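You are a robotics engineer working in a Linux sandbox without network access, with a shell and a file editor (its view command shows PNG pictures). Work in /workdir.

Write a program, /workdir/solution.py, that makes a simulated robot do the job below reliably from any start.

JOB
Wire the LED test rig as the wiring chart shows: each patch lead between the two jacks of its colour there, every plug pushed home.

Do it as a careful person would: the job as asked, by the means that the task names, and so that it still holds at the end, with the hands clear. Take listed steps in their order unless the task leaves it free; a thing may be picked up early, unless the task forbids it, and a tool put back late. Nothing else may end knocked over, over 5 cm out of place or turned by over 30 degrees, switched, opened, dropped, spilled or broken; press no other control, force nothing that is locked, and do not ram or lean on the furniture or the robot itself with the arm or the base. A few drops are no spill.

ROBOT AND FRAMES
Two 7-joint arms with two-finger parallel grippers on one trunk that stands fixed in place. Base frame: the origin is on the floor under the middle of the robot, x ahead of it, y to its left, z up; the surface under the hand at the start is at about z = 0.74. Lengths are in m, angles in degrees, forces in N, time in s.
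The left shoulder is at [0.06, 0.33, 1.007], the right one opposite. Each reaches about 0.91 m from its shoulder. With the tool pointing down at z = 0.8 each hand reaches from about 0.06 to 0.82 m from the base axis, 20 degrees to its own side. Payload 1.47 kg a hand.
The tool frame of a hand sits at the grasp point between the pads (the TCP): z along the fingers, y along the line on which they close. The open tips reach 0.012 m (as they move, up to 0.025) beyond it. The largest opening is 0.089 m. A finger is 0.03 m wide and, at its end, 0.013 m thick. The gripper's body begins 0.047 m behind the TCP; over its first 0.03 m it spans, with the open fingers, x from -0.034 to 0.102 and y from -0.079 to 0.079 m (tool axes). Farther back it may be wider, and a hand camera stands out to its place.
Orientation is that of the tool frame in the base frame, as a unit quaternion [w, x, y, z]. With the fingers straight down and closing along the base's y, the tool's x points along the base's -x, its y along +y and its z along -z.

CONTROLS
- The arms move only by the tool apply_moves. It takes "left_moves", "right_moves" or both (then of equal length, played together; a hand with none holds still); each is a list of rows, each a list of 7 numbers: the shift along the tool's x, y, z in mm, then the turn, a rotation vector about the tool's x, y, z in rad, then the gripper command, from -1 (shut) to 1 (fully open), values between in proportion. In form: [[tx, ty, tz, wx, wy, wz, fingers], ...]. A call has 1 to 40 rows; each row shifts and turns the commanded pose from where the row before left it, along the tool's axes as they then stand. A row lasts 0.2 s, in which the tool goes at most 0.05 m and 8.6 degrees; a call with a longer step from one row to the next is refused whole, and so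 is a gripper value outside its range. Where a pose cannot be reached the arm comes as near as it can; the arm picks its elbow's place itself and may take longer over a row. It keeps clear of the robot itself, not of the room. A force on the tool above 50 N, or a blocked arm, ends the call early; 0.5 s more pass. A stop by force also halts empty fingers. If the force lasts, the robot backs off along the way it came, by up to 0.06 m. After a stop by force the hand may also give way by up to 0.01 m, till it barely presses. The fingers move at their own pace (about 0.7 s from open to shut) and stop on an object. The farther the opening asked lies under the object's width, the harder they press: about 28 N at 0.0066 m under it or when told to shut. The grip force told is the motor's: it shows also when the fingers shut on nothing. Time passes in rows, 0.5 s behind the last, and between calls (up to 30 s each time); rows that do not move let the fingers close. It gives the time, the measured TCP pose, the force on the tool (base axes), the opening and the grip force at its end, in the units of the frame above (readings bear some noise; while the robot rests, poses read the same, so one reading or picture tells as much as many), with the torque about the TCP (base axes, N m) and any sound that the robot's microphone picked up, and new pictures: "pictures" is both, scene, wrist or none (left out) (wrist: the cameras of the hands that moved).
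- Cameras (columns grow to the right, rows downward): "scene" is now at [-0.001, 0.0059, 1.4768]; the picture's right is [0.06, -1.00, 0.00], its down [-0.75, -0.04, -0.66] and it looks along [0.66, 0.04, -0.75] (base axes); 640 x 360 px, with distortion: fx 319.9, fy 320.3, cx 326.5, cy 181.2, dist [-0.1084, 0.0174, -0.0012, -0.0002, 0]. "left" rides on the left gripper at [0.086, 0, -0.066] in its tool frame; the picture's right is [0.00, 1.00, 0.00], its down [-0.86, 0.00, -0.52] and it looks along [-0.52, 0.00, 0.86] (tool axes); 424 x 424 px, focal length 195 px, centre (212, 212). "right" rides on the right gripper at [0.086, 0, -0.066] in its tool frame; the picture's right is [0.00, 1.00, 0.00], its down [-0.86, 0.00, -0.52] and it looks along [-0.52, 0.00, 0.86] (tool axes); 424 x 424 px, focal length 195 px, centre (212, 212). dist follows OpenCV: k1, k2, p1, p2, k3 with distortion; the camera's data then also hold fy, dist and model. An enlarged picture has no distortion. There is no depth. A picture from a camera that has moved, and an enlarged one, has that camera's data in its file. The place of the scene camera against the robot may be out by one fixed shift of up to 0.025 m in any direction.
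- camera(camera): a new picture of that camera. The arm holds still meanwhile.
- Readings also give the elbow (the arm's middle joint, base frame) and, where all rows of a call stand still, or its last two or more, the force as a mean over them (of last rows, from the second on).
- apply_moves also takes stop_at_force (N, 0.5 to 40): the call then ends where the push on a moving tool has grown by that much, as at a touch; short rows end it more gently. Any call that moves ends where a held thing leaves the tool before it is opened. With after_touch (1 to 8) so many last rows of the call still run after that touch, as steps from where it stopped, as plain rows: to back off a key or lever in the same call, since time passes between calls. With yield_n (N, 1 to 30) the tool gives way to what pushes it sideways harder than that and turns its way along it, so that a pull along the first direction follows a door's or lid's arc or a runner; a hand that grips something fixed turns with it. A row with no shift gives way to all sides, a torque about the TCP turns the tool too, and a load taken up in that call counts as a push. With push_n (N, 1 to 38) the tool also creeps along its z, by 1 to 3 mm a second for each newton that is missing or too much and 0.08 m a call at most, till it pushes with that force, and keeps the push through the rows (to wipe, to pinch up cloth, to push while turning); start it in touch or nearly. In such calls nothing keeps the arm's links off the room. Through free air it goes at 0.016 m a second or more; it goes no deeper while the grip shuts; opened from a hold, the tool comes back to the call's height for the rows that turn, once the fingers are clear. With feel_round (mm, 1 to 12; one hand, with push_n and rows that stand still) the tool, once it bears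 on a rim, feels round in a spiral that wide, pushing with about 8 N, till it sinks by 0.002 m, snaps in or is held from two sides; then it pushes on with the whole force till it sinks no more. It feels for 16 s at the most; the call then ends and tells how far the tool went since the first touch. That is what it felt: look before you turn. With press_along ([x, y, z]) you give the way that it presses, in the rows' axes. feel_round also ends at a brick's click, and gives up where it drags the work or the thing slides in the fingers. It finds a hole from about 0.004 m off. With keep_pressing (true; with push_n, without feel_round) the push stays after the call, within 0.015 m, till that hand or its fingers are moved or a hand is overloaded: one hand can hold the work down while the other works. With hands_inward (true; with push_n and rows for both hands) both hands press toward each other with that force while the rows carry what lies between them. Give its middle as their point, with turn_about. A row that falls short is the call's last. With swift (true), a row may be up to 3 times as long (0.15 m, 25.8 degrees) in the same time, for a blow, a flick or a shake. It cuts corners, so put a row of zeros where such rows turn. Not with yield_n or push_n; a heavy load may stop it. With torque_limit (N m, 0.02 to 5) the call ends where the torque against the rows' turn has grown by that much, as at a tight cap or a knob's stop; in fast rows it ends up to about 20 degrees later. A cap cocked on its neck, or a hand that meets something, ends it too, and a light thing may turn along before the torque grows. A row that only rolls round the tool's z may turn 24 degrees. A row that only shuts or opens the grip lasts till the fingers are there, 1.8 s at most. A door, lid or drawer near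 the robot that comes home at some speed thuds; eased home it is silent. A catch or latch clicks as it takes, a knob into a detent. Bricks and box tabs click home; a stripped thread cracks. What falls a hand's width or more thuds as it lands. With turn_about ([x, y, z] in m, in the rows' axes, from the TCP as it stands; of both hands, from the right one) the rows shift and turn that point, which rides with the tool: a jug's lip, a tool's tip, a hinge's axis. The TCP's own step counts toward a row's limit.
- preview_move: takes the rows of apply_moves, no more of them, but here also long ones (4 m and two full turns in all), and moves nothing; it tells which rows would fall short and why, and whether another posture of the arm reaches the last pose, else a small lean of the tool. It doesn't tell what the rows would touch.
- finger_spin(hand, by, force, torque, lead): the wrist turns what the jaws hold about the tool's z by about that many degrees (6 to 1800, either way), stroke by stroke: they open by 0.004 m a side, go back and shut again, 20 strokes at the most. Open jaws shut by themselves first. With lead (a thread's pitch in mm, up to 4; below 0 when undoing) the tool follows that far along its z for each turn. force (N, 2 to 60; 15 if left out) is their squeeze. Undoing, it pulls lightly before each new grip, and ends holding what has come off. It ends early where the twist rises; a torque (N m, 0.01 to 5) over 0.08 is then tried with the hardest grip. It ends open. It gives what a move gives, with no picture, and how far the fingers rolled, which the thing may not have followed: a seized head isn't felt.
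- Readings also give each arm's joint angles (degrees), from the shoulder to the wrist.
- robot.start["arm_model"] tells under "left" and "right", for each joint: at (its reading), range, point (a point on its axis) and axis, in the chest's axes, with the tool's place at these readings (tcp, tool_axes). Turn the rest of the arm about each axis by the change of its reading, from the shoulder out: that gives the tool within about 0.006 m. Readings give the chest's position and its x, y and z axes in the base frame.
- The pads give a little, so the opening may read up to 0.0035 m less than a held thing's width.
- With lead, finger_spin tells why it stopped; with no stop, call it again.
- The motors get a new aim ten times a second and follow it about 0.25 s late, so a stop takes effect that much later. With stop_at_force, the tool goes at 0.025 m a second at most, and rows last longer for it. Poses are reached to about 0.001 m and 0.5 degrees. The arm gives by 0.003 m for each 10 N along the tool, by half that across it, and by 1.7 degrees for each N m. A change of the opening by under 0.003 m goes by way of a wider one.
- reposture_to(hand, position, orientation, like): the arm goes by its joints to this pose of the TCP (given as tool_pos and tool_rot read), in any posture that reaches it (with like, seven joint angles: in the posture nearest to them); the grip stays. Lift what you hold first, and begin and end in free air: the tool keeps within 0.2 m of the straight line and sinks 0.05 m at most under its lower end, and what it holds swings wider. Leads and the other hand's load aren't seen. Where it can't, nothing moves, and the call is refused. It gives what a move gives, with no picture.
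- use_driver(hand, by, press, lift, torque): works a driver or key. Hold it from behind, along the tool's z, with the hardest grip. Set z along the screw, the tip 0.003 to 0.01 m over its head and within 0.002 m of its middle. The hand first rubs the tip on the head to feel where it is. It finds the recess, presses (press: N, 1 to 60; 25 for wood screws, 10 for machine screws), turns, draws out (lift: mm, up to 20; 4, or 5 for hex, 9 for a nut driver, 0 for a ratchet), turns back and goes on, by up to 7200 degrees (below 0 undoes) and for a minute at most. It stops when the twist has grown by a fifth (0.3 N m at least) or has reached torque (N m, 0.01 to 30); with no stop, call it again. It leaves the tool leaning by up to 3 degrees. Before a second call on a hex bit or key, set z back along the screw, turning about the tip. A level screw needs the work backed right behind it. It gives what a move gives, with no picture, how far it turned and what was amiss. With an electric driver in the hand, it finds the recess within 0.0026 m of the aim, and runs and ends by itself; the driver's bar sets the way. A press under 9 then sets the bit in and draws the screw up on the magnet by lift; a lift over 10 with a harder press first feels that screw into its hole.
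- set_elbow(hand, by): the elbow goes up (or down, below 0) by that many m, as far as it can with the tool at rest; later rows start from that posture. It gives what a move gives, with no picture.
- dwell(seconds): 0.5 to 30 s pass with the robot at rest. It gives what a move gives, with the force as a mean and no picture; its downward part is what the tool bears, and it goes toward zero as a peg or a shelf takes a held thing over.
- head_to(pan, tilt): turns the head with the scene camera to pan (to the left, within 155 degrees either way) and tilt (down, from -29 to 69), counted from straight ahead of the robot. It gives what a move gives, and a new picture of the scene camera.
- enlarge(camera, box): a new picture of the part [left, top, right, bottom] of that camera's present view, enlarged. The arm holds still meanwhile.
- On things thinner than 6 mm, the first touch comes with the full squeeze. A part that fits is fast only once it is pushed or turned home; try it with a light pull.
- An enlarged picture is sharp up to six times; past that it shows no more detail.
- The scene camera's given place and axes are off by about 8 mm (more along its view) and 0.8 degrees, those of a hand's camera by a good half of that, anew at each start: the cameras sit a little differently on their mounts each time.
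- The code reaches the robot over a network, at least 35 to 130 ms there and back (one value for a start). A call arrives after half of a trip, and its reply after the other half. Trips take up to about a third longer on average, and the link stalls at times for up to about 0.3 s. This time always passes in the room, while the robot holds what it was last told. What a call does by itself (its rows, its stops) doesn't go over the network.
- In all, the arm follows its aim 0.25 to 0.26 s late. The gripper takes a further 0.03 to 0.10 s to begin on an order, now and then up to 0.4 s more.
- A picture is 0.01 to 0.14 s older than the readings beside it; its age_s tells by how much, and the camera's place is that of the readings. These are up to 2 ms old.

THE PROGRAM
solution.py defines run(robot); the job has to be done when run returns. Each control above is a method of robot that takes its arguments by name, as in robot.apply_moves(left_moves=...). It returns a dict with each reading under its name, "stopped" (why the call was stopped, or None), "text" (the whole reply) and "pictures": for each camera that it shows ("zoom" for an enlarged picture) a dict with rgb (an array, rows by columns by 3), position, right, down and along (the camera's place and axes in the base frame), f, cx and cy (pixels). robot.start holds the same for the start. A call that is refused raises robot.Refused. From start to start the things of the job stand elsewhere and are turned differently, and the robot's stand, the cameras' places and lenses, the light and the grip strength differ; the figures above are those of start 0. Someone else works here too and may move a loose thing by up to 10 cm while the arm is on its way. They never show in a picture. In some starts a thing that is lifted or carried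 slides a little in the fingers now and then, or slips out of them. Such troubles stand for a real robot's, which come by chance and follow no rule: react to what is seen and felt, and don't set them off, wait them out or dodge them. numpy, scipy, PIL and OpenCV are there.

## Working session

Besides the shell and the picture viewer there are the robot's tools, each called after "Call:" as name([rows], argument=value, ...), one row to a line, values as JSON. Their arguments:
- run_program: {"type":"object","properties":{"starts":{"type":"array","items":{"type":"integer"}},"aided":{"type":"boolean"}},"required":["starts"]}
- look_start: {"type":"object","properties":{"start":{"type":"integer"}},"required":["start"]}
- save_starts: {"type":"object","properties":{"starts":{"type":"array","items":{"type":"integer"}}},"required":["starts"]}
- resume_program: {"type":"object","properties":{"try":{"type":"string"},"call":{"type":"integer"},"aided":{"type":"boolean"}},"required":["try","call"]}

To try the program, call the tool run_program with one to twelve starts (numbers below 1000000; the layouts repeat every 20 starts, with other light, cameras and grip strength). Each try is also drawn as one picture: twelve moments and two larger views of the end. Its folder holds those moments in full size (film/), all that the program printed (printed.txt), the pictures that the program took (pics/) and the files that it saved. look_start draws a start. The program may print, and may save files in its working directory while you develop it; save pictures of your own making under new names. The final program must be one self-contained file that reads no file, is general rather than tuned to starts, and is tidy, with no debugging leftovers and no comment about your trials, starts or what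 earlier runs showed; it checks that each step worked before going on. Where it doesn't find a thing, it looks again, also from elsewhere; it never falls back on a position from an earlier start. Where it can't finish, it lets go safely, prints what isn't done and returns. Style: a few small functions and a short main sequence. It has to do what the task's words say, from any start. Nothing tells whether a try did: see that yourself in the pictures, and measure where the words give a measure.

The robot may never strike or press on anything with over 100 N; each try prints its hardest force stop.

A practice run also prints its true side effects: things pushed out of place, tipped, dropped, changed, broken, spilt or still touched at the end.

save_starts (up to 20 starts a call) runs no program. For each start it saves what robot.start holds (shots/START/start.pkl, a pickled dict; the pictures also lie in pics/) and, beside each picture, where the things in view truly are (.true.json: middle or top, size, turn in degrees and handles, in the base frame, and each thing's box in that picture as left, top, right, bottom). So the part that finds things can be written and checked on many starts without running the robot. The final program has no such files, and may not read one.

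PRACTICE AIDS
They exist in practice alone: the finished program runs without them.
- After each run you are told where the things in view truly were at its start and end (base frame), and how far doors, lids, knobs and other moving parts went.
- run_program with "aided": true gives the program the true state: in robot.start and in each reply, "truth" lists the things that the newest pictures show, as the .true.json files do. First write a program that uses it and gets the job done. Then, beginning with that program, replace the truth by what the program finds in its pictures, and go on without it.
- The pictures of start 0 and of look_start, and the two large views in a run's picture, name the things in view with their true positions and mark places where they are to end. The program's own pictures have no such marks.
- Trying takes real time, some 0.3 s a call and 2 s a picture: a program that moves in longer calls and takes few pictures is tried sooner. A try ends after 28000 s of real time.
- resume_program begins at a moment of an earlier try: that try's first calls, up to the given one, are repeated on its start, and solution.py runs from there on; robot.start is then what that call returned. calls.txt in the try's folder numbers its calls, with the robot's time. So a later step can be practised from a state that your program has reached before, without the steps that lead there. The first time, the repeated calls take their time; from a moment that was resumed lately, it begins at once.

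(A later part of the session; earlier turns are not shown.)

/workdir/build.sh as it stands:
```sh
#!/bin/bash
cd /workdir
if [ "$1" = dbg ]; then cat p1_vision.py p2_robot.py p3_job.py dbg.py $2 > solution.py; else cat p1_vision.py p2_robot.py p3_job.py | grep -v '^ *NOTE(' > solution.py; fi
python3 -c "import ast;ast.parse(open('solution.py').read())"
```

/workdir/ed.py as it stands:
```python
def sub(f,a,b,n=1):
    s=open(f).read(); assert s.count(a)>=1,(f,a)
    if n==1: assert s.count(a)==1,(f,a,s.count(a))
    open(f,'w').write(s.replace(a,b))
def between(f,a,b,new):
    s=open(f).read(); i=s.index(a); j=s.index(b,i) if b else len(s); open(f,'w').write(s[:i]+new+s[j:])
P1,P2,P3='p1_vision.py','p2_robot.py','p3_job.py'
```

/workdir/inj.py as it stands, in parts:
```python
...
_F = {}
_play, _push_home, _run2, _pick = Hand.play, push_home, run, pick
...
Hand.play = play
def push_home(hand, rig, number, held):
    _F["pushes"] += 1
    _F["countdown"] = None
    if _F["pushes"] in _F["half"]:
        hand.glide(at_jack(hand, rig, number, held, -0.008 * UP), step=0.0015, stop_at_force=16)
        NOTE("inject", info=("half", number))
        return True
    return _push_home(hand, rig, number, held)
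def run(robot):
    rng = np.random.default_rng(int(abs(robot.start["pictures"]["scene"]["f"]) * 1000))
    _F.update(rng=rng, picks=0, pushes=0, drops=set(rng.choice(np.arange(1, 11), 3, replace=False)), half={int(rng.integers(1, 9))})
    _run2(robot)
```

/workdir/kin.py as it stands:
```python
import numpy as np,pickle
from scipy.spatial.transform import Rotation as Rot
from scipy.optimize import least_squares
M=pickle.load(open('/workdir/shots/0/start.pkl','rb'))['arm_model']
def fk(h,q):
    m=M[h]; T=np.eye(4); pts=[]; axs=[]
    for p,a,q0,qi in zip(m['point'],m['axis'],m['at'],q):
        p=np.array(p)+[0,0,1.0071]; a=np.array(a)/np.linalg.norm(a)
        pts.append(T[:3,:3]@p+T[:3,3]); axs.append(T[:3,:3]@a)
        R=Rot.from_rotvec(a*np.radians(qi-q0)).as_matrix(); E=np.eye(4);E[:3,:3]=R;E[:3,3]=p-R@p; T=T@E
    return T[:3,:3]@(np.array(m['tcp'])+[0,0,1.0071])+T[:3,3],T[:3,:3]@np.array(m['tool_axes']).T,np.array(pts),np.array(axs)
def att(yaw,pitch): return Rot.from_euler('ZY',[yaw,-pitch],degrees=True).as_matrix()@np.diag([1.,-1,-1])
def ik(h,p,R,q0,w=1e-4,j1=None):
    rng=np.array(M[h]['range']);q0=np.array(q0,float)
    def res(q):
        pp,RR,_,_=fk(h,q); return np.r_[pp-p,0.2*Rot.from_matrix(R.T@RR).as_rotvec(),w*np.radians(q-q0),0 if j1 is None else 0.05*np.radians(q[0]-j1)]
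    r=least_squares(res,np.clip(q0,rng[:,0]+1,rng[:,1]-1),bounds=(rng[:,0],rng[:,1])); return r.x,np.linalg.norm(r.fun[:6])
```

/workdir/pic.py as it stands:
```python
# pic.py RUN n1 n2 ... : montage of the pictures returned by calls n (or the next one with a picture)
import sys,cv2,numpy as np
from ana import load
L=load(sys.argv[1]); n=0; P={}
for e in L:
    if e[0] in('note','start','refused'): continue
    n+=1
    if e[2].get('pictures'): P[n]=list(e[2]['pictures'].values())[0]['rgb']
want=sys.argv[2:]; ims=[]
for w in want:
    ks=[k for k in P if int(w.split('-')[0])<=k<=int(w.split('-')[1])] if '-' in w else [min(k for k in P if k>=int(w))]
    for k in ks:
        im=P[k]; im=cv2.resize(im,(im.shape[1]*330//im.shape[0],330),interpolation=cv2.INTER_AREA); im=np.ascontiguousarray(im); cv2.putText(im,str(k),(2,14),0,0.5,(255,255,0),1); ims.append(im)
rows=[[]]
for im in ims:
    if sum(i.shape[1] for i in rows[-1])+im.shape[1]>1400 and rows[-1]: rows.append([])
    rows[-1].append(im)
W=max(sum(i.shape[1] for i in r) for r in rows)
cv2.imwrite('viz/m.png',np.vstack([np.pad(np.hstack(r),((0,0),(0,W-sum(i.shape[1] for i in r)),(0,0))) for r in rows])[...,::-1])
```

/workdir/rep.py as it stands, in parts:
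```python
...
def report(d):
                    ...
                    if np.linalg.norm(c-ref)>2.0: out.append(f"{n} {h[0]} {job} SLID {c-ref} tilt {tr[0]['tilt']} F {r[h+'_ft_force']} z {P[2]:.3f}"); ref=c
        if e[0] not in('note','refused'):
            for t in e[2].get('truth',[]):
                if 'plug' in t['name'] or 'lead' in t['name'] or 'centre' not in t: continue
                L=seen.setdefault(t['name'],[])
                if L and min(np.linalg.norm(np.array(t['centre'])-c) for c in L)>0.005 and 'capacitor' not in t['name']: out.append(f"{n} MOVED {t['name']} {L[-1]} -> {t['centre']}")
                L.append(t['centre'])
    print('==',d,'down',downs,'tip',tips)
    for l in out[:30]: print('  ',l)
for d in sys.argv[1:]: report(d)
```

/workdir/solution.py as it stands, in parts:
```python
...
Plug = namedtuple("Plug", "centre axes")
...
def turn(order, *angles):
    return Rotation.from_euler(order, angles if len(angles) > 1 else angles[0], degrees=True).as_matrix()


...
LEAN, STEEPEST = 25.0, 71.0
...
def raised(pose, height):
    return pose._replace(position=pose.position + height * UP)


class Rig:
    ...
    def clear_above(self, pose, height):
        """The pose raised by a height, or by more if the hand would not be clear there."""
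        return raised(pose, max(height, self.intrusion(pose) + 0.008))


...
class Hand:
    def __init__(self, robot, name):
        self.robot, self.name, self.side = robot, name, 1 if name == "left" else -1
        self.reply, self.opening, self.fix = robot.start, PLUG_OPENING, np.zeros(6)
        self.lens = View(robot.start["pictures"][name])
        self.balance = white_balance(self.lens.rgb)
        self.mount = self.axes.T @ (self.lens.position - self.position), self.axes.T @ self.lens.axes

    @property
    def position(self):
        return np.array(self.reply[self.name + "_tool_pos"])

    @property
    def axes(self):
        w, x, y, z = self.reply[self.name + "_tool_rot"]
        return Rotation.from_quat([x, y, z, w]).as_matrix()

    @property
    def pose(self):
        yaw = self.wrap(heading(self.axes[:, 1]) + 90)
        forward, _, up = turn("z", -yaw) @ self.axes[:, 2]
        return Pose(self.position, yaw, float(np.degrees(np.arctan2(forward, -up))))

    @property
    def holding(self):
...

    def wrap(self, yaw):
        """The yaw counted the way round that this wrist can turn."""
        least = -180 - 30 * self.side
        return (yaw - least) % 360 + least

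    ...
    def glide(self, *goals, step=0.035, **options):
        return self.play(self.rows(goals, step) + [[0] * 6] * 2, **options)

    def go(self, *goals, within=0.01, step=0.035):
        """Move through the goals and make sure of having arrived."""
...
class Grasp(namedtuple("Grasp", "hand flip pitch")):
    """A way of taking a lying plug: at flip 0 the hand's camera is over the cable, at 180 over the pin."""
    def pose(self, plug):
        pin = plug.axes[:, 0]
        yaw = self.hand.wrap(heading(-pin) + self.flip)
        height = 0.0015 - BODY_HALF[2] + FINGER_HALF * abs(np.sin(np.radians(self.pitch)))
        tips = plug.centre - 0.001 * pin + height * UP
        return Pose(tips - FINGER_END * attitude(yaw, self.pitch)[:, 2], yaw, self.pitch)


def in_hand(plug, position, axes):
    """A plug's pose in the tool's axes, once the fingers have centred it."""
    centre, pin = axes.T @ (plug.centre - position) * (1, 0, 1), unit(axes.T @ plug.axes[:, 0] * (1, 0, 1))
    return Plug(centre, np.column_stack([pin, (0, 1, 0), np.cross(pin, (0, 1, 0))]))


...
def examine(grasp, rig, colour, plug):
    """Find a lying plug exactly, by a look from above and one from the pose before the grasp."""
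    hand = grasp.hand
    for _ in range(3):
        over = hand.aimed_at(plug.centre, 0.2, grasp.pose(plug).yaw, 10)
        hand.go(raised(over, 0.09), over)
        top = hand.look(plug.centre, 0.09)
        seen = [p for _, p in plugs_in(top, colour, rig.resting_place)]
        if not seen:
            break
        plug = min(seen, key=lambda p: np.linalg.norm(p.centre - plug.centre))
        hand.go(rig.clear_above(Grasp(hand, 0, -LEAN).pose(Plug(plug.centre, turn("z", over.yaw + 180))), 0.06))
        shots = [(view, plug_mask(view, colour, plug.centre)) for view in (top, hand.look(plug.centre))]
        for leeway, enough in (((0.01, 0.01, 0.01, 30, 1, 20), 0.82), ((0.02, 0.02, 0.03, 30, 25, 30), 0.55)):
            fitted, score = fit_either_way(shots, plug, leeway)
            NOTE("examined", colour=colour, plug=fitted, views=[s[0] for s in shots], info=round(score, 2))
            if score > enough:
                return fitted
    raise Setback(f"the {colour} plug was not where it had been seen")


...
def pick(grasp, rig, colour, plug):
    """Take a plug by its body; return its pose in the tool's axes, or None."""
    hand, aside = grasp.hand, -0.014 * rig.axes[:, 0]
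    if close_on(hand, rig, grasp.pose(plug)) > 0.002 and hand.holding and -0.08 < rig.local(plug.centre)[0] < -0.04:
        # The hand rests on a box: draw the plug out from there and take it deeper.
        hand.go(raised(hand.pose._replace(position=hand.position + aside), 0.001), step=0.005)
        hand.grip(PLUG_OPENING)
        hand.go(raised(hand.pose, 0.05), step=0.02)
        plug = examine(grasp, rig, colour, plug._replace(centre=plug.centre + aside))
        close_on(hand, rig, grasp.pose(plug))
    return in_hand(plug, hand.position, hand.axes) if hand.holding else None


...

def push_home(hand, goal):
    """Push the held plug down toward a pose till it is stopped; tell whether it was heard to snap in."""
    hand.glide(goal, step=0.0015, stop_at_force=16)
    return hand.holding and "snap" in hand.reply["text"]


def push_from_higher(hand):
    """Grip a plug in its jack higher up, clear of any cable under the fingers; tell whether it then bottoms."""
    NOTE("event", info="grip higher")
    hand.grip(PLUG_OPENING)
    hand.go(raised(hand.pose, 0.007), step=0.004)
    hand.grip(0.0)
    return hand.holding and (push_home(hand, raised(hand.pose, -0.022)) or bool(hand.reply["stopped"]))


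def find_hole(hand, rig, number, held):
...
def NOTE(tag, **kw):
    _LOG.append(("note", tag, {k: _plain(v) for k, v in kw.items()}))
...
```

```bash
cd /workdir && sed -i 's/out\[:30\]/out[:int(__import__("os").environ.get("N",30))]/' rep.py; N=110 python3 rep.py runs/023_start16 | cut -c1-170
```

```text
== runs/023_start16 down [1, 1, 1, -1, -1, 1, -1, 2, 3, -1, 0, 1, 0, 1, 0, 0, 1, 0, 0, -1, 0] tip [-18, -17, -17, -17, -18, -17, -18, -18]
   2 None home ('red', 0, 0.29, -4)
   3 None home ('red', 0, 0.25, -4)
   7 None home ('red', 0, 0.12, -3)
   11 None home ('red', 0, 0.25, -1)
   15 None home ('red', 0, 0.2, -4)
   19 None home ('red', 0, 0.21, -4)
   19 None event ('doubt', 0)
   22 None setback a plug was no longer in its jack
   27 None home ('red', 4, 0.29, -4)
   28 None home ('red', 4, 0.28, -4)
   32 None home ('red', 4, 0.22, -4)
   36 None home ('red', 4, 0.23, -4)
   40 None home ('red', 4, 0.2, -4)
   44 None home ('red', 4, 0.25, -3)
   44 None event ('doubt', 4)
   47 None setback a plug was no longer in its jack
   52 None home ('green', 2, 0.68, 6)
   53 None home ('green', 2, 0.73, 10)
   57 None home ('green', 2, 0.79, 10)
   61 None home ('green', 2, 0.65, 10)
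   65 None home ('green', 2, 0.61, 7)
   69 None home ('green', 2, 0.56, 7)
   69 None event ('doubt', 2)
   73 None event grip higher
   82 None home ('blue', 3, 0.0, 15)
   83 None home ('blue', 3, 0.0, 15)
   87 None home ('blue', 3, 0.0, 15)
   91 None home ('blue', 3, 0.0, 15)
   95 None home ('blue', 3, -0.01, -4)
   99 None home ('blue', 3, 0.0, 15)
   99 None event ('doubt', 3)
   102 None setback a plug was no longer in its jack
   158 ('yellow', 6) home ('green', 7, 0.7, 4)
   183 ('blue', 1) home ('green', 7, 0.69, 3)
   189 ('blue', 3) event ('left', 0, 0, -0.001, array([ 13., -17.,   6.]), 105, array([-100.,  -20.,  -41.]))
   192 l ('blue', 3) left hand out of rea(row 2: the arm is stretched; short by 0.005 m and 5.0 degrees)
   193 l ('blue', 3) left hand out of rea(row 1: the arm is stretched; short by 0.004 m and 6.0 degrees)
   194 l ('blue', 3) left hand out of rea(row 1: the arm is stretched; short by 0.005 m and 6.0 degrees)
   195 l ('blue', 3) left hand out of rea(row 1: the arm is stretched; short by 0.004 m and 6.0 degrees)
   195 ('blue', 3) setback the left hand did not get where it was sent
   196 l ('blue', 3) left hand out of rea(row 1: the arm is stretched; short by 0.01 m and 0.0 degrees)
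   197 l ('blue', 3) left hand out of rea(row 1: the arm is stretched; short by 0.011 m and 0.0 degrees)
   199 ('blue', 3) home ('green', 7, 0.7, 2)
   205 ('blue', 3) event ('left', 180, 0, -0.001, array([ 12., -27.,   6.]), 86, array([-100.,  -30.,  -41.]))
   206 l ('blue', 3) left hand out of rea(row 23: the arm is stretched; short by 0.025 m and 7.0 degrees)
   207 l ('blue', 3) left hand out of rea(row 1: the arm is stretched; short by 0.018 m and 3.0 degrees)
   208 l ('blue', 3) left hand out of rea(row 1: the arm is stretched; short by 0.018 m and 4.0 degrees)
   209 l ('blue', 3) left hand out of rea(row 1: the arm is stretched; short by 0.027 m and 5.0 degrees)
   209 ('blue', 3) setback the left hand did not get where it was sent
   211 ('blue', 3) home ('green', 7, 0.69, 3)
   223 ('blue', 3) event ('left', 0, 0, -0.001, array([ 12., -28.,   6.]), 101, array([-100.,  -30.,  -41.]))
   226 l ('blue', 3) left hand out of rea(row 2: the arm is stretched; short by 0.004 m and 5.0 degrees)
   227 l ('blue', 3) left hand out of rea(row 1: the arm is stretched; short by 0.003 m and 6.0 degrees)
   228 l ('blue', 3) left hand out of rea(row 1: the arm is stretched; short by 0.004 m and 6.0 degrees)
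   229 l ('blue', 3) left hand out of rea(row 1: the arm is stretched; short by 0.003 m and 6.0 degrees)
   229 ('blue', 3) setback the left hand did not get where it was sent
   230 l ('blue', 3) left hand out of rea(row 1: the arm is stretched; short by 0.01 m and 0.0 degrees)
   231 l ('blue', 3) left hand out of rea(row 1: the arm is stretched; short by 0.011 m and 0.0 degrees)
   233 ('blue', 3) home ('green', 7, 0.7, 2)
   238 ('blue', 3) event ('start over', 'blue')
   242 l ('blue', 3) heard: pop
   244 l ('blue', 3) left hand out of rea(row 1: the arm is stretched; short by 0.005 m and 2.0 degrees)
   245 l ('blue', 3) left hand out of rea(row 1: the arm is stretched; short by 0.01 m and 4.0 degrees)
   254 ('blue', 3) home ('green', 7, 0.71, 2)
   267 ('blue', 3) event ('replan', 1, array([-1., -0.,  2.]), array([1. , 0.3, 0. ]))
   273 ('blue', 3) event ('left', 180, 0, -0.003, array([-96.,   5., -39.]), 15, array([-100.,    0.,  -41.]))
   280 ('blue', 3) event ('replan', 2, array([-1., -0.,  1.]), array([ 1. ,  0.3, -0. ]))
   287 ('blue', 3) event ('left', 180, -25.0, 0.0, array([-97.,   4., -38.]), 16, array([-100.,    0.,  -41.]))
   298 l ('blue', 3) left hand out of rea(row 5: the arm is stretched; short by 0.001 m and 4.0 degrees)
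   299 l ('blue', 3) left hand out of rea(row 4: the arm is stretched; short by 0.004 m and 3.0 degrees)
   301 l ('blue', 3) left hand out of rea(row 1: the arm is stretched; short by 0.014 m and 0.0 degrees)
   302 l ('blue', 3) left hand out of rea(row 1: the arm is stretched; short by 0.009 m and 0.0 degrees)
   304 ('blue', 3) home ('green', 7, 0.69, 2)
   326 ('blue', 3) setback the blue plug slipped in the fingers
   329 r ('blue', 3) right hand out of re(row 11: joint 1, 5 at its end (1 is at the shoulder); short by 
   331 ('blue', 3) home ('green', 7, 0.69, 2)
   343 ('blue', 3) event ('left', 0, 0, 0.0, array([-67., -54., -41.]), 120, array([-100.,  -50.,  -41.]))
   346 l ('blue', 3) left hand out of rea(row 4: the arm is stretched; short by 0.006 m and 7.0 degrees)
   357 l ('blue', 3) left hand out of rea(row 4: the arm is stretched; short by 0.003 m and 5.0 degrees)
   371 ('blue', 3) home ('green', 7, 0.7, 4)
   397 ('red', 0) home ('green', 2, 0.63, 2)
   398 ('red', 0) home ('green', 2, 0.69, 0)
   402 ('red', 0) home ('green', 2, 0.67, 1)
   406 ('red', 0) home ('green', 2, 0.68, 4)
   410 ('red', 0) home ('green', 7, 0.69, 4)
   413 ('red', 4) event ('right', 0, 0, -0.001, array([-90., -84., -41.]), -108, array([-150.,    0.,  -41.]))
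   431 ('red', 4) home ('green', 7, 0.7, 4)
   455 ('red', 4) home ('green', 2, 0.72, 3)
   456 ('red', 4) home ('green', 7, 0.69, 4)
   462 ('blue', 1) event ('left', 0, 25.0, -0.001, array([-63., 187., -41.]), 140, array([-100.,  190.,  -41.]))
   480 ('blue', 1) home ('green', 7, 0.7, 4)
   506 ('blue', 1) home ('green', 7, 0.7, 1)
   509 ('blue', 3) event ('left', 0, 0, -0.002, array([-4., 35.,  6.]), 137, array([-100.,   40.,  -41.]))
   512 l ('blue', 3) left hand out of rea(row 4: the arm is stretched; short by 0.005 m and 7.0 degrees)
   513 l ('blue', 3) left hand out of rea(row 1: the arm is stretched; short by 0.003 m and 5.0 degrees)
   514 l ('blue', 3) left hand out of rea(row 1: the arm is stretched; short by 0.003 m and 5.0 degrees)
   515 l ('blue', 3) left hand out of rea(row 1: the arm is stretched; short by 0.003 m and 5.0 degrees)
   515 ('blue', 3) setback the left hand did not get where it was sent
   516 l ('blue', 3) left hand out of rea(row 1: the arm is stretched; short by 0.013 m and 0.0 degrees)
   517 l ('blue', 3) left hand out of rea(row 1: the arm is stretched; short by 0.013 m and 0.0 degrees)
   519 ('blue', 3) home ('green', 7, 0.71, 2)
   522 ('blue', 3) event ('left', 0, 0, -0.002, array([-4., 35.,  6.]), 137, array([-100.,   40.,  -41.]))
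   525 l ('blue', 3) left hand out of rea(row 4: the arm is stretched; short by 0.004 m and 7.0 degrees)
   526 l ('blue', 3) left hand out of rea(row 1: the arm is stretched; short by 0.003 m and 5.0 degrees)
   527 l ('blue', 3) left hand out of rea(row 1: the arm is stretched; short by 0.003 m and 5.0 degrees)
   528 l ('blue', 3) left hand out of rea(row 1: the arm is stretched; short by 0.003 m and 5.0 degrees)
   528 ('blue', 3) setback the left hand did not get where it was sent
   529 l ('blue', 3) left hand out of rea(row 1: the arm is stretched; short by 0.014 m and 0.0 degrees)
   530 l ('blue', 3) left hand out of rea(row 1: the arm is stretched; short by 0.012 m and 0.0 degrees)
   532 ('blue', 3) home ('green', 7, 0.71, 1)
```

```bash
cd /workdir && N=200 python3 rep.py runs/023_start16 | cut -c1-170 | tail -n +112 | grep -v "home (" | head -40; python3 pic.py runs/023_start16 1 183 199 254 267 304 331 506 532 >/dev/null; python3 ana.py runs/023_start16 189 197 | cut -c1-150
```

```text
   544 ('blue', 3) event ('left', 0, 0, -0.002, array([-5., 36.,  6.]), 134, array([-100.,   40.,  -41.]))
   547 l ('blue', 3) left hand out of rea(row 4: the arm is stretched; short by 0.005 m and 7.0 degrees)
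   548 l ('blue', 3) left hand out of rea(row 1: the arm is stretched; short by 0.003 m and 5.0 degrees)
   549 l ('blue', 3) left hand out of rea(row 1: the arm is stretched; short by 0.004 m and 5.0 degrees)
   550 l ('blue', 3) left hand out of rea(row 1: the arm is stretched; short by 0.004 m and 5.0 degrees)
   550 ('blue', 3) setback the left hand did not get where it was sent
   551 l ('blue', 3) left hand out of rea(row 1: the arm is stretched; short by 0.016 m and 0.0 degrees)
   552 l ('blue', 3) left hand out of rea(row 1: the arm is stretched; short by 0.018 m and 0.0 degrees)
   556 ('blue', 3) event ('start over', 'blue')
   560 l ('blue', 3) heard: pop
   562 l ('blue', 3) left hand out of rea(row 1: the arm is stretched; short by 0.005 m and 2.0 degrees)
   563 l ('blue', 3) left hand out of rea(row 1: the arm is stretched; short by 0.01 m and 4.0 degrees)
   575 ('blue', 1) event ('right', 0, 0, -0.001, array([-114.,  194.,  -41.]), -87, array([-110.,   50.,  -41.]))
   578 r ('blue', 1) right hand out of re(row 4: the arm is stretched; short by 0.005 m and 7.0 degrees)
   582 ('blue', 1) event ('replan', 1, array([ 0., -1., -2.]), array([ 0., -1.,  0.]))
   588 ('blue', 1) event ('right', 0, 25.0, 0.0, array([-114.,  193.,  -42.]), -87, array([-110.,   50.,  -41.]))
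   591 r ('blue', 1) right hand out of re(row 4: the arm is stretched; short by 0.005 m and 6.0 degrees)
   596 ('blue', 1) event ('replan', 2, array([-2.,  2.,  1.]), array([ 0., -1.,  0.]))
   603 ('blue', 1) event ('right', 180, 0, -0.001, array([-116.,  194.,  -41.]), -88, array([-120.,   50.,  -41.]))
   604 r ('blue', 1) right hand out of re(row 24: the arm is stretched; short by 0.015 m and 4.0 degrees)
   613 ('blue', 1) event ('replan', 3, array([-1.,  2., -1.]), array([ 0. , -1. , -0.1]))
   617 ('blue', 1) setback the blue plug could not be taken
   638 ('blue', 1) event ('right', 0, 0, -0.002, array([-119.,  196.,  -41.]), -91, array([-120.,   50.,  -41.]))
   641 r ('blue', 1) right hand out of re(row 4: the arm is stretched; short by 0.003 m and 7.0 degrees)
   642 r ('blue', 1) right hand out of re(row 1: the arm is stretched; short by 0.004 m and 7.0 degrees)
   643 r ('blue', 1) right hand out of re(row 1: the arm is stretched; short by 0.005 m and 6.0 degrees)
   644 r ('blue', 1) right hand out of re(row 1: the arm is stretched; short by 0.004 m and 7.0 degrees)
   644 ('blue', 1) setback the right hand did not get where it was sent
   645 r ('blue', 1) right hand out of re(row 1: the arm is stretched; short by 0.015 m and 0.0 degrees)
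   646 r ('blue', 1) right hand out of re(row 2: the arm is stretched; short by 0.024 m and 0.0 degrees)
   665 ('blue', 1) event ('right', 0, 0, -0.001, array([-119.,  197.,  -41.]), -90, array([-120.,   40.,  -41.]))
   668 r ('blue', 1) right hand out of re(row 4: the arm is stretched; short by 0.005 m and 7.0 degrees)
   669 r ('blue', 1) right hand out of re(row 1: the arm is stretched; short by 0.004 m and 7.0 degrees)
   670 r ('blue', 1) right hand out of re(row 1: the arm is stretched; short by 0.005 m and 7.0 degrees)
   671 r ('blue', 1) right hand out of re(row 1: the arm is stretched; short by 0.004 m and 7.0 degrees)
   671 ('blue', 1) setback the right hand did not get where it was sent
   672 r ('blue', 1) right hand out of re(row 1: the arm is stretched; short by 0.009 m and 0.0 degrees)
   673 r ('blue', 1) right hand out of re(row 2: the arm is stretched; short by 0.023 m and 0.0 degrees)
   691 ('blue', 3) event ('replan', 0, array([ 0., -1.,  4.]), array([-0.,  1.,  0.]))
   695 ('blue', 3) event ('left', 180, 0, -0.005, array([-110.,  152.,  -37.]), 91, array([-110.,   90.,  -41.]))
   # 189 event ('left', 0, 0, -0.001, array([ 13., -17.,   6.]), 105, array([-100.,  -20.,  -41.]))
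190 app l 21  t1076 [662 -50 900] F [0 0 0] w22.1 [ 23  50  14  57  -4  66 -42] wz1134
192 app l 7  t1078 [662 -55 894] F [0 0 1] w22.1 [ 31  67   8  25  -7  87 -41] wz1139 left hand out of reach, approached as far as the arm can: row 2 
193 app l 6  t1079 [661 -54 894] F [0 0 0] w22.1 [ 31  67   7  24  -7  88 -41] wz1141 left hand out of reach, approached as far as the arm can: row 1 
194 app l 6  t1079 [660 -54 894] F [-1  0  1] w22.1 [ 31  68   7  24  -6  89 -41] wz1141 left hand out of reach, approached as far as the arm can: row
195 app l 6  t1080 [660 -54 893] F [0 0 0] w22.1 [ 31  68   7  24  -6  89 -41] wz1140 left hand out of reach, approached as far as the arm can: row 1 
   # 195 setback the left hand did not get where it was sent
196 app l 7  t1081 [658 -53 902] F [ 0 -1  0] w22.1 [ 31  68   7  22  -6  90 -41] wz1149 left hand out of reach, approached as far as the arm can: row
197 app l 17  t1082 [655 -52 911] F [-1  0  1] w22.1 [ 32  68   7  20  -6  92 -41] wz1158 left hand out of reach, approached as far as the arm can: ro
```

View /workdir/viz/m.png

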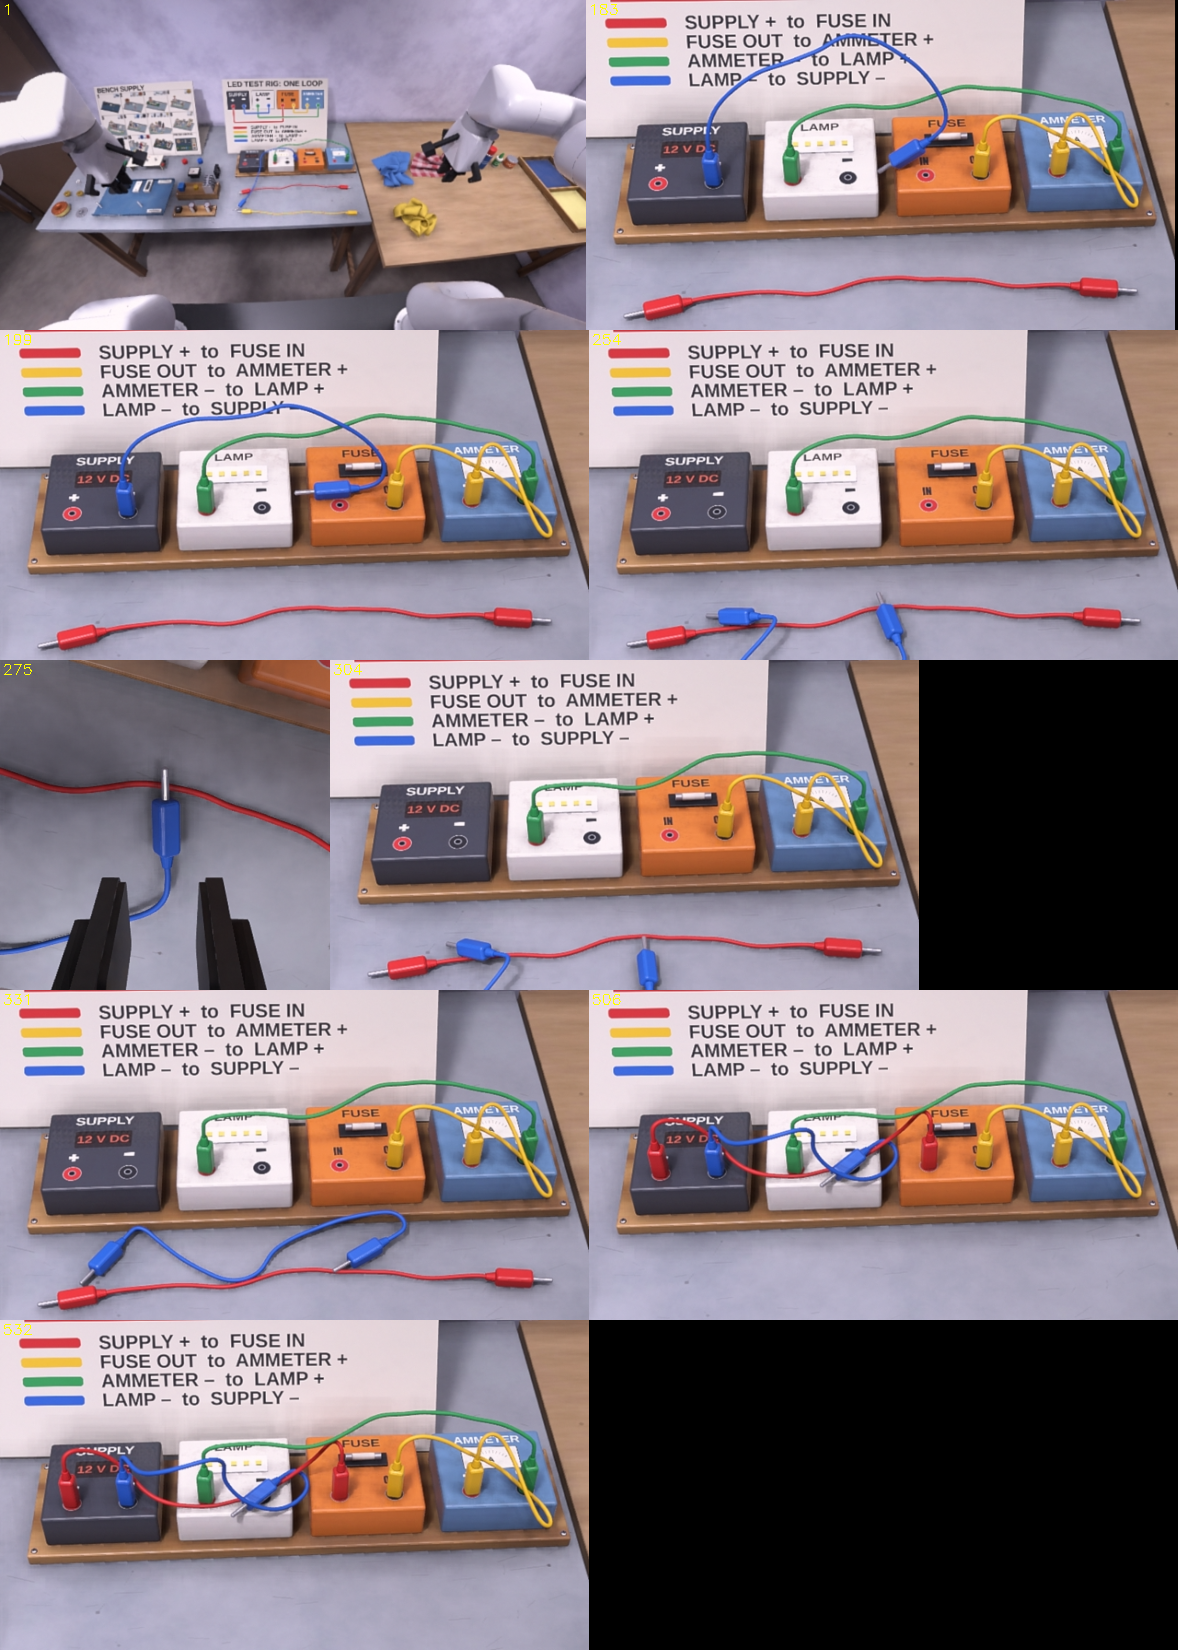

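```bash
cd /workdir && for n in 267 280 582 596 613; do python3 ana.py runs/023_start16 $((n-1)) $n | cut -c1-110 | grep app; done; python3 ana.py runs/023_start16 316 327 | cut -c1-130; python3 pic.py runs/023_start16 262 277 579 592 609 323 >/dev/null
```

```text
266 app r 7  stop_=5 t1216 [538 -33 772] F [0 0 0] w22.3 [  43   28  -13  127  -29    3 -134] wz973
267 app r 3  t1217 [538 -33 772] F [0 0 0] w17.7 [  43   28  -13  127  -29    3 -134] wz973
279 app l 7  stop_=5 t1238 [548 -31 769] F [ 0  0 -1] w22.3 [ 17  43  24  93 -22  48  66] wz1015
280 app l 3  t1239 [548 -31 769] F [ 0 -1 -1] w17.5 [ 17  43  24  93 -22  48  66] wz1015
581 app r 7  stop_=5 t1762 [531 159 765] F [0 0 0] w21.8 [ 39  56  11  66 -11  58 -41] wz1013
582 app r 3  t1764 [531 159 765] F [-1  0  3] w16.5 [ 39  56  11  66 -11  58 -41] wz1012
595 app r 7  stop_=5 t1786 [529 150 770] F [-1  0  0] w22.3 [ 22  47  24  93   6  27 -60] wz977
596 app r 3  t1792 [530 150 770] F [1 0 0] w16.6 [ 22  47  24  93   6  28 -61] wz977
612 app r 7  stop_=5 t1817 [529 163 766] F [0 0 0] w22.4 [ 34  58  21  65 -21  60 146] wz1013
613 app r 3  t1823 [529 163 766] F [0 0 1] w16.6 [ 34  58  21  65 -21  60 146] wz1013
316 app r 5  t1292 [520 -46 820] F [0 0 0] w17.9 [  44   17  -12  129  -37   15 -114] wz1031
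317 app r 28  t1298 [552  -3 856] F [ 0 -1  0] w17.9 [ 110   64  -71  117  176   10 -107] wz981
   # 318 hold
   # 318 refit (array([-2.9, -0. , 25.2]), 65.0)
319 app r 7  t1300 [627  -7 848] F [0 0 0] w17.9 [ 98  73 -69 106 161  13 -88] wz951
320 app r 6  t1302 [624  -4 838] F [0 1 0] w17.7 [ 99  75 -69 106 161  13 -86] wz938
321 app r 3  t1303 [624  -5 839] F [-1  0  0] w17.7 [ 99  75 -69 106 161  14 -87] wz939
322 app r 3  t1304 [625  -5 840] F [0 0 0] w17.7 [ 98  75 -69 106 160  13 -87] wz940
323 app r 3  t1305 [625  -5 840] F [-1  0  0] w17.7 [ 99  75 -69 106 161  14 -86] wz940
324 app r 21  stop_=5 t1309 [624  -5 831] F [0 1 2] w17.7 [ 99  77 -69 106 162  14 -86] wz931 STOP 15: touch
   # 324 dab [-0.4  0.5 -2.1]
325 app r 8  t1311 [624  -5 854] F [-1  0  1] w17.7 [ 99  73 -70 106 158  13 -86] wz953
326 app r 6  t1313 [554  -7 852] F [0 0 0] w17.7 [114  76 -73 119 158  13 -78] wz941
   # 326 setback the blue plug slipped in the fingers
327 app r 3  t1314 [554  -7 852] F [0 0 0] w22.4 [114  76 -73 119 158  13 -78] wz941
```

View /workdir/viz/m.png

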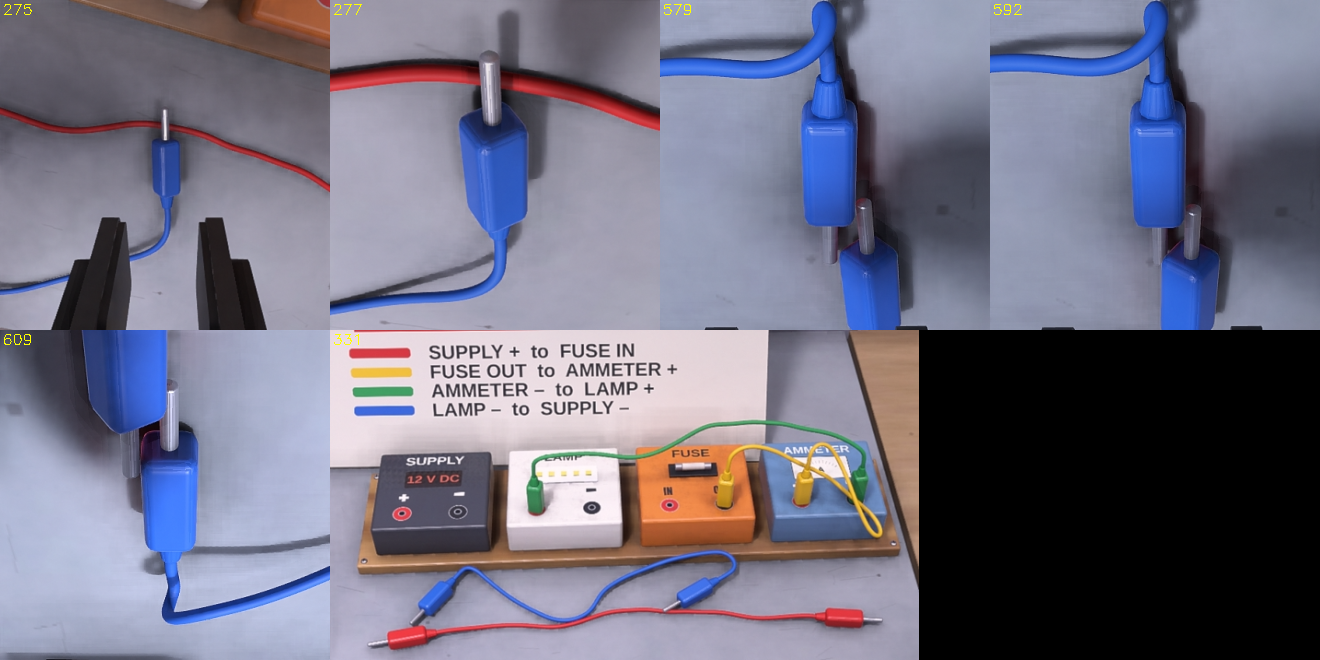

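```bash
cd /workdir && cat > e3.py <<'EOF'
from ed import *
between(P2,'''    @property
    def holding(self):''','''    def wrap(''','''    @property
    def width(self):
        return self.reply[self.name + "_gripper_width"]

    @property
    def holding(self):
        return self.opening == 0 and 0.010 < self.width < 0.020

''')
sub(P3,'''    return in_hand(plug, hand.position, hand.axes) if hand.holding else None
''','''    # Wider than the plug's faces yet narrower than its corners: a cable or a pin is caught with it.
    return in_hand(plug, hand.position, hand.axes) if hand.holding and not 0.015 < hand.width < 0.0171 else None
''')
sub(P3,'''        hand.go(raised(over, 0.09), over)
''','''        hand.go(raised(over, 0.09), over, within=0.04)
''')
sub(P3,'''        hand.go(rig.clear_above(Grasp(hand, 0, -LEAN).pose(Plug(plug.centre, turn("z", over.yaw + 180))), 0.06))
''','''        leaning = Grasp(hand, 0, -LEAN).pose(Plug(plug.centre, turn("z", over.yaw + 180)))
        hand.go(rig.clear_above(leaning, 0.06), within=0.04)
''')
between('inj.py','def push_home(','def run(','''def push_home(hand, goal):
    import sys
    if sys._getframe(1).f_code.co_name == "plug_in":
        _F["pushes"] += 1
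        _F["countdown"] = None
        if _F["pushes"] in _F["half"]:
            hand.glide(raised(goal, 0.023), step=0.0015, stop_at_force=16)
            NOTE("inject", info=("half",))
            return True
        if _F["pushes"] in _F["short"]:
            hand.glide(raised(goal, 0.016), step=0.0015, stop_at_force=16)
            NOTE("inject", info=("short",))
            return False
    return _push_home(hand, goal)
''')
sub('inj.py','half={int(rng.integers(1, 9))})','half={int(rng.integers(1, 9))}, short={int(rng.integers(1, 9))})')
sub('inj.py','np.arange(1, 11), 3,','np.arange(1, 10), 2,')
EOF
python3 e3.py; ./build.sh; awk 'length>120{print FILENAME": "FNR": "length": "$0}' solution.py; ./build.sh dbg inj.py
```

```text
(no output)
```

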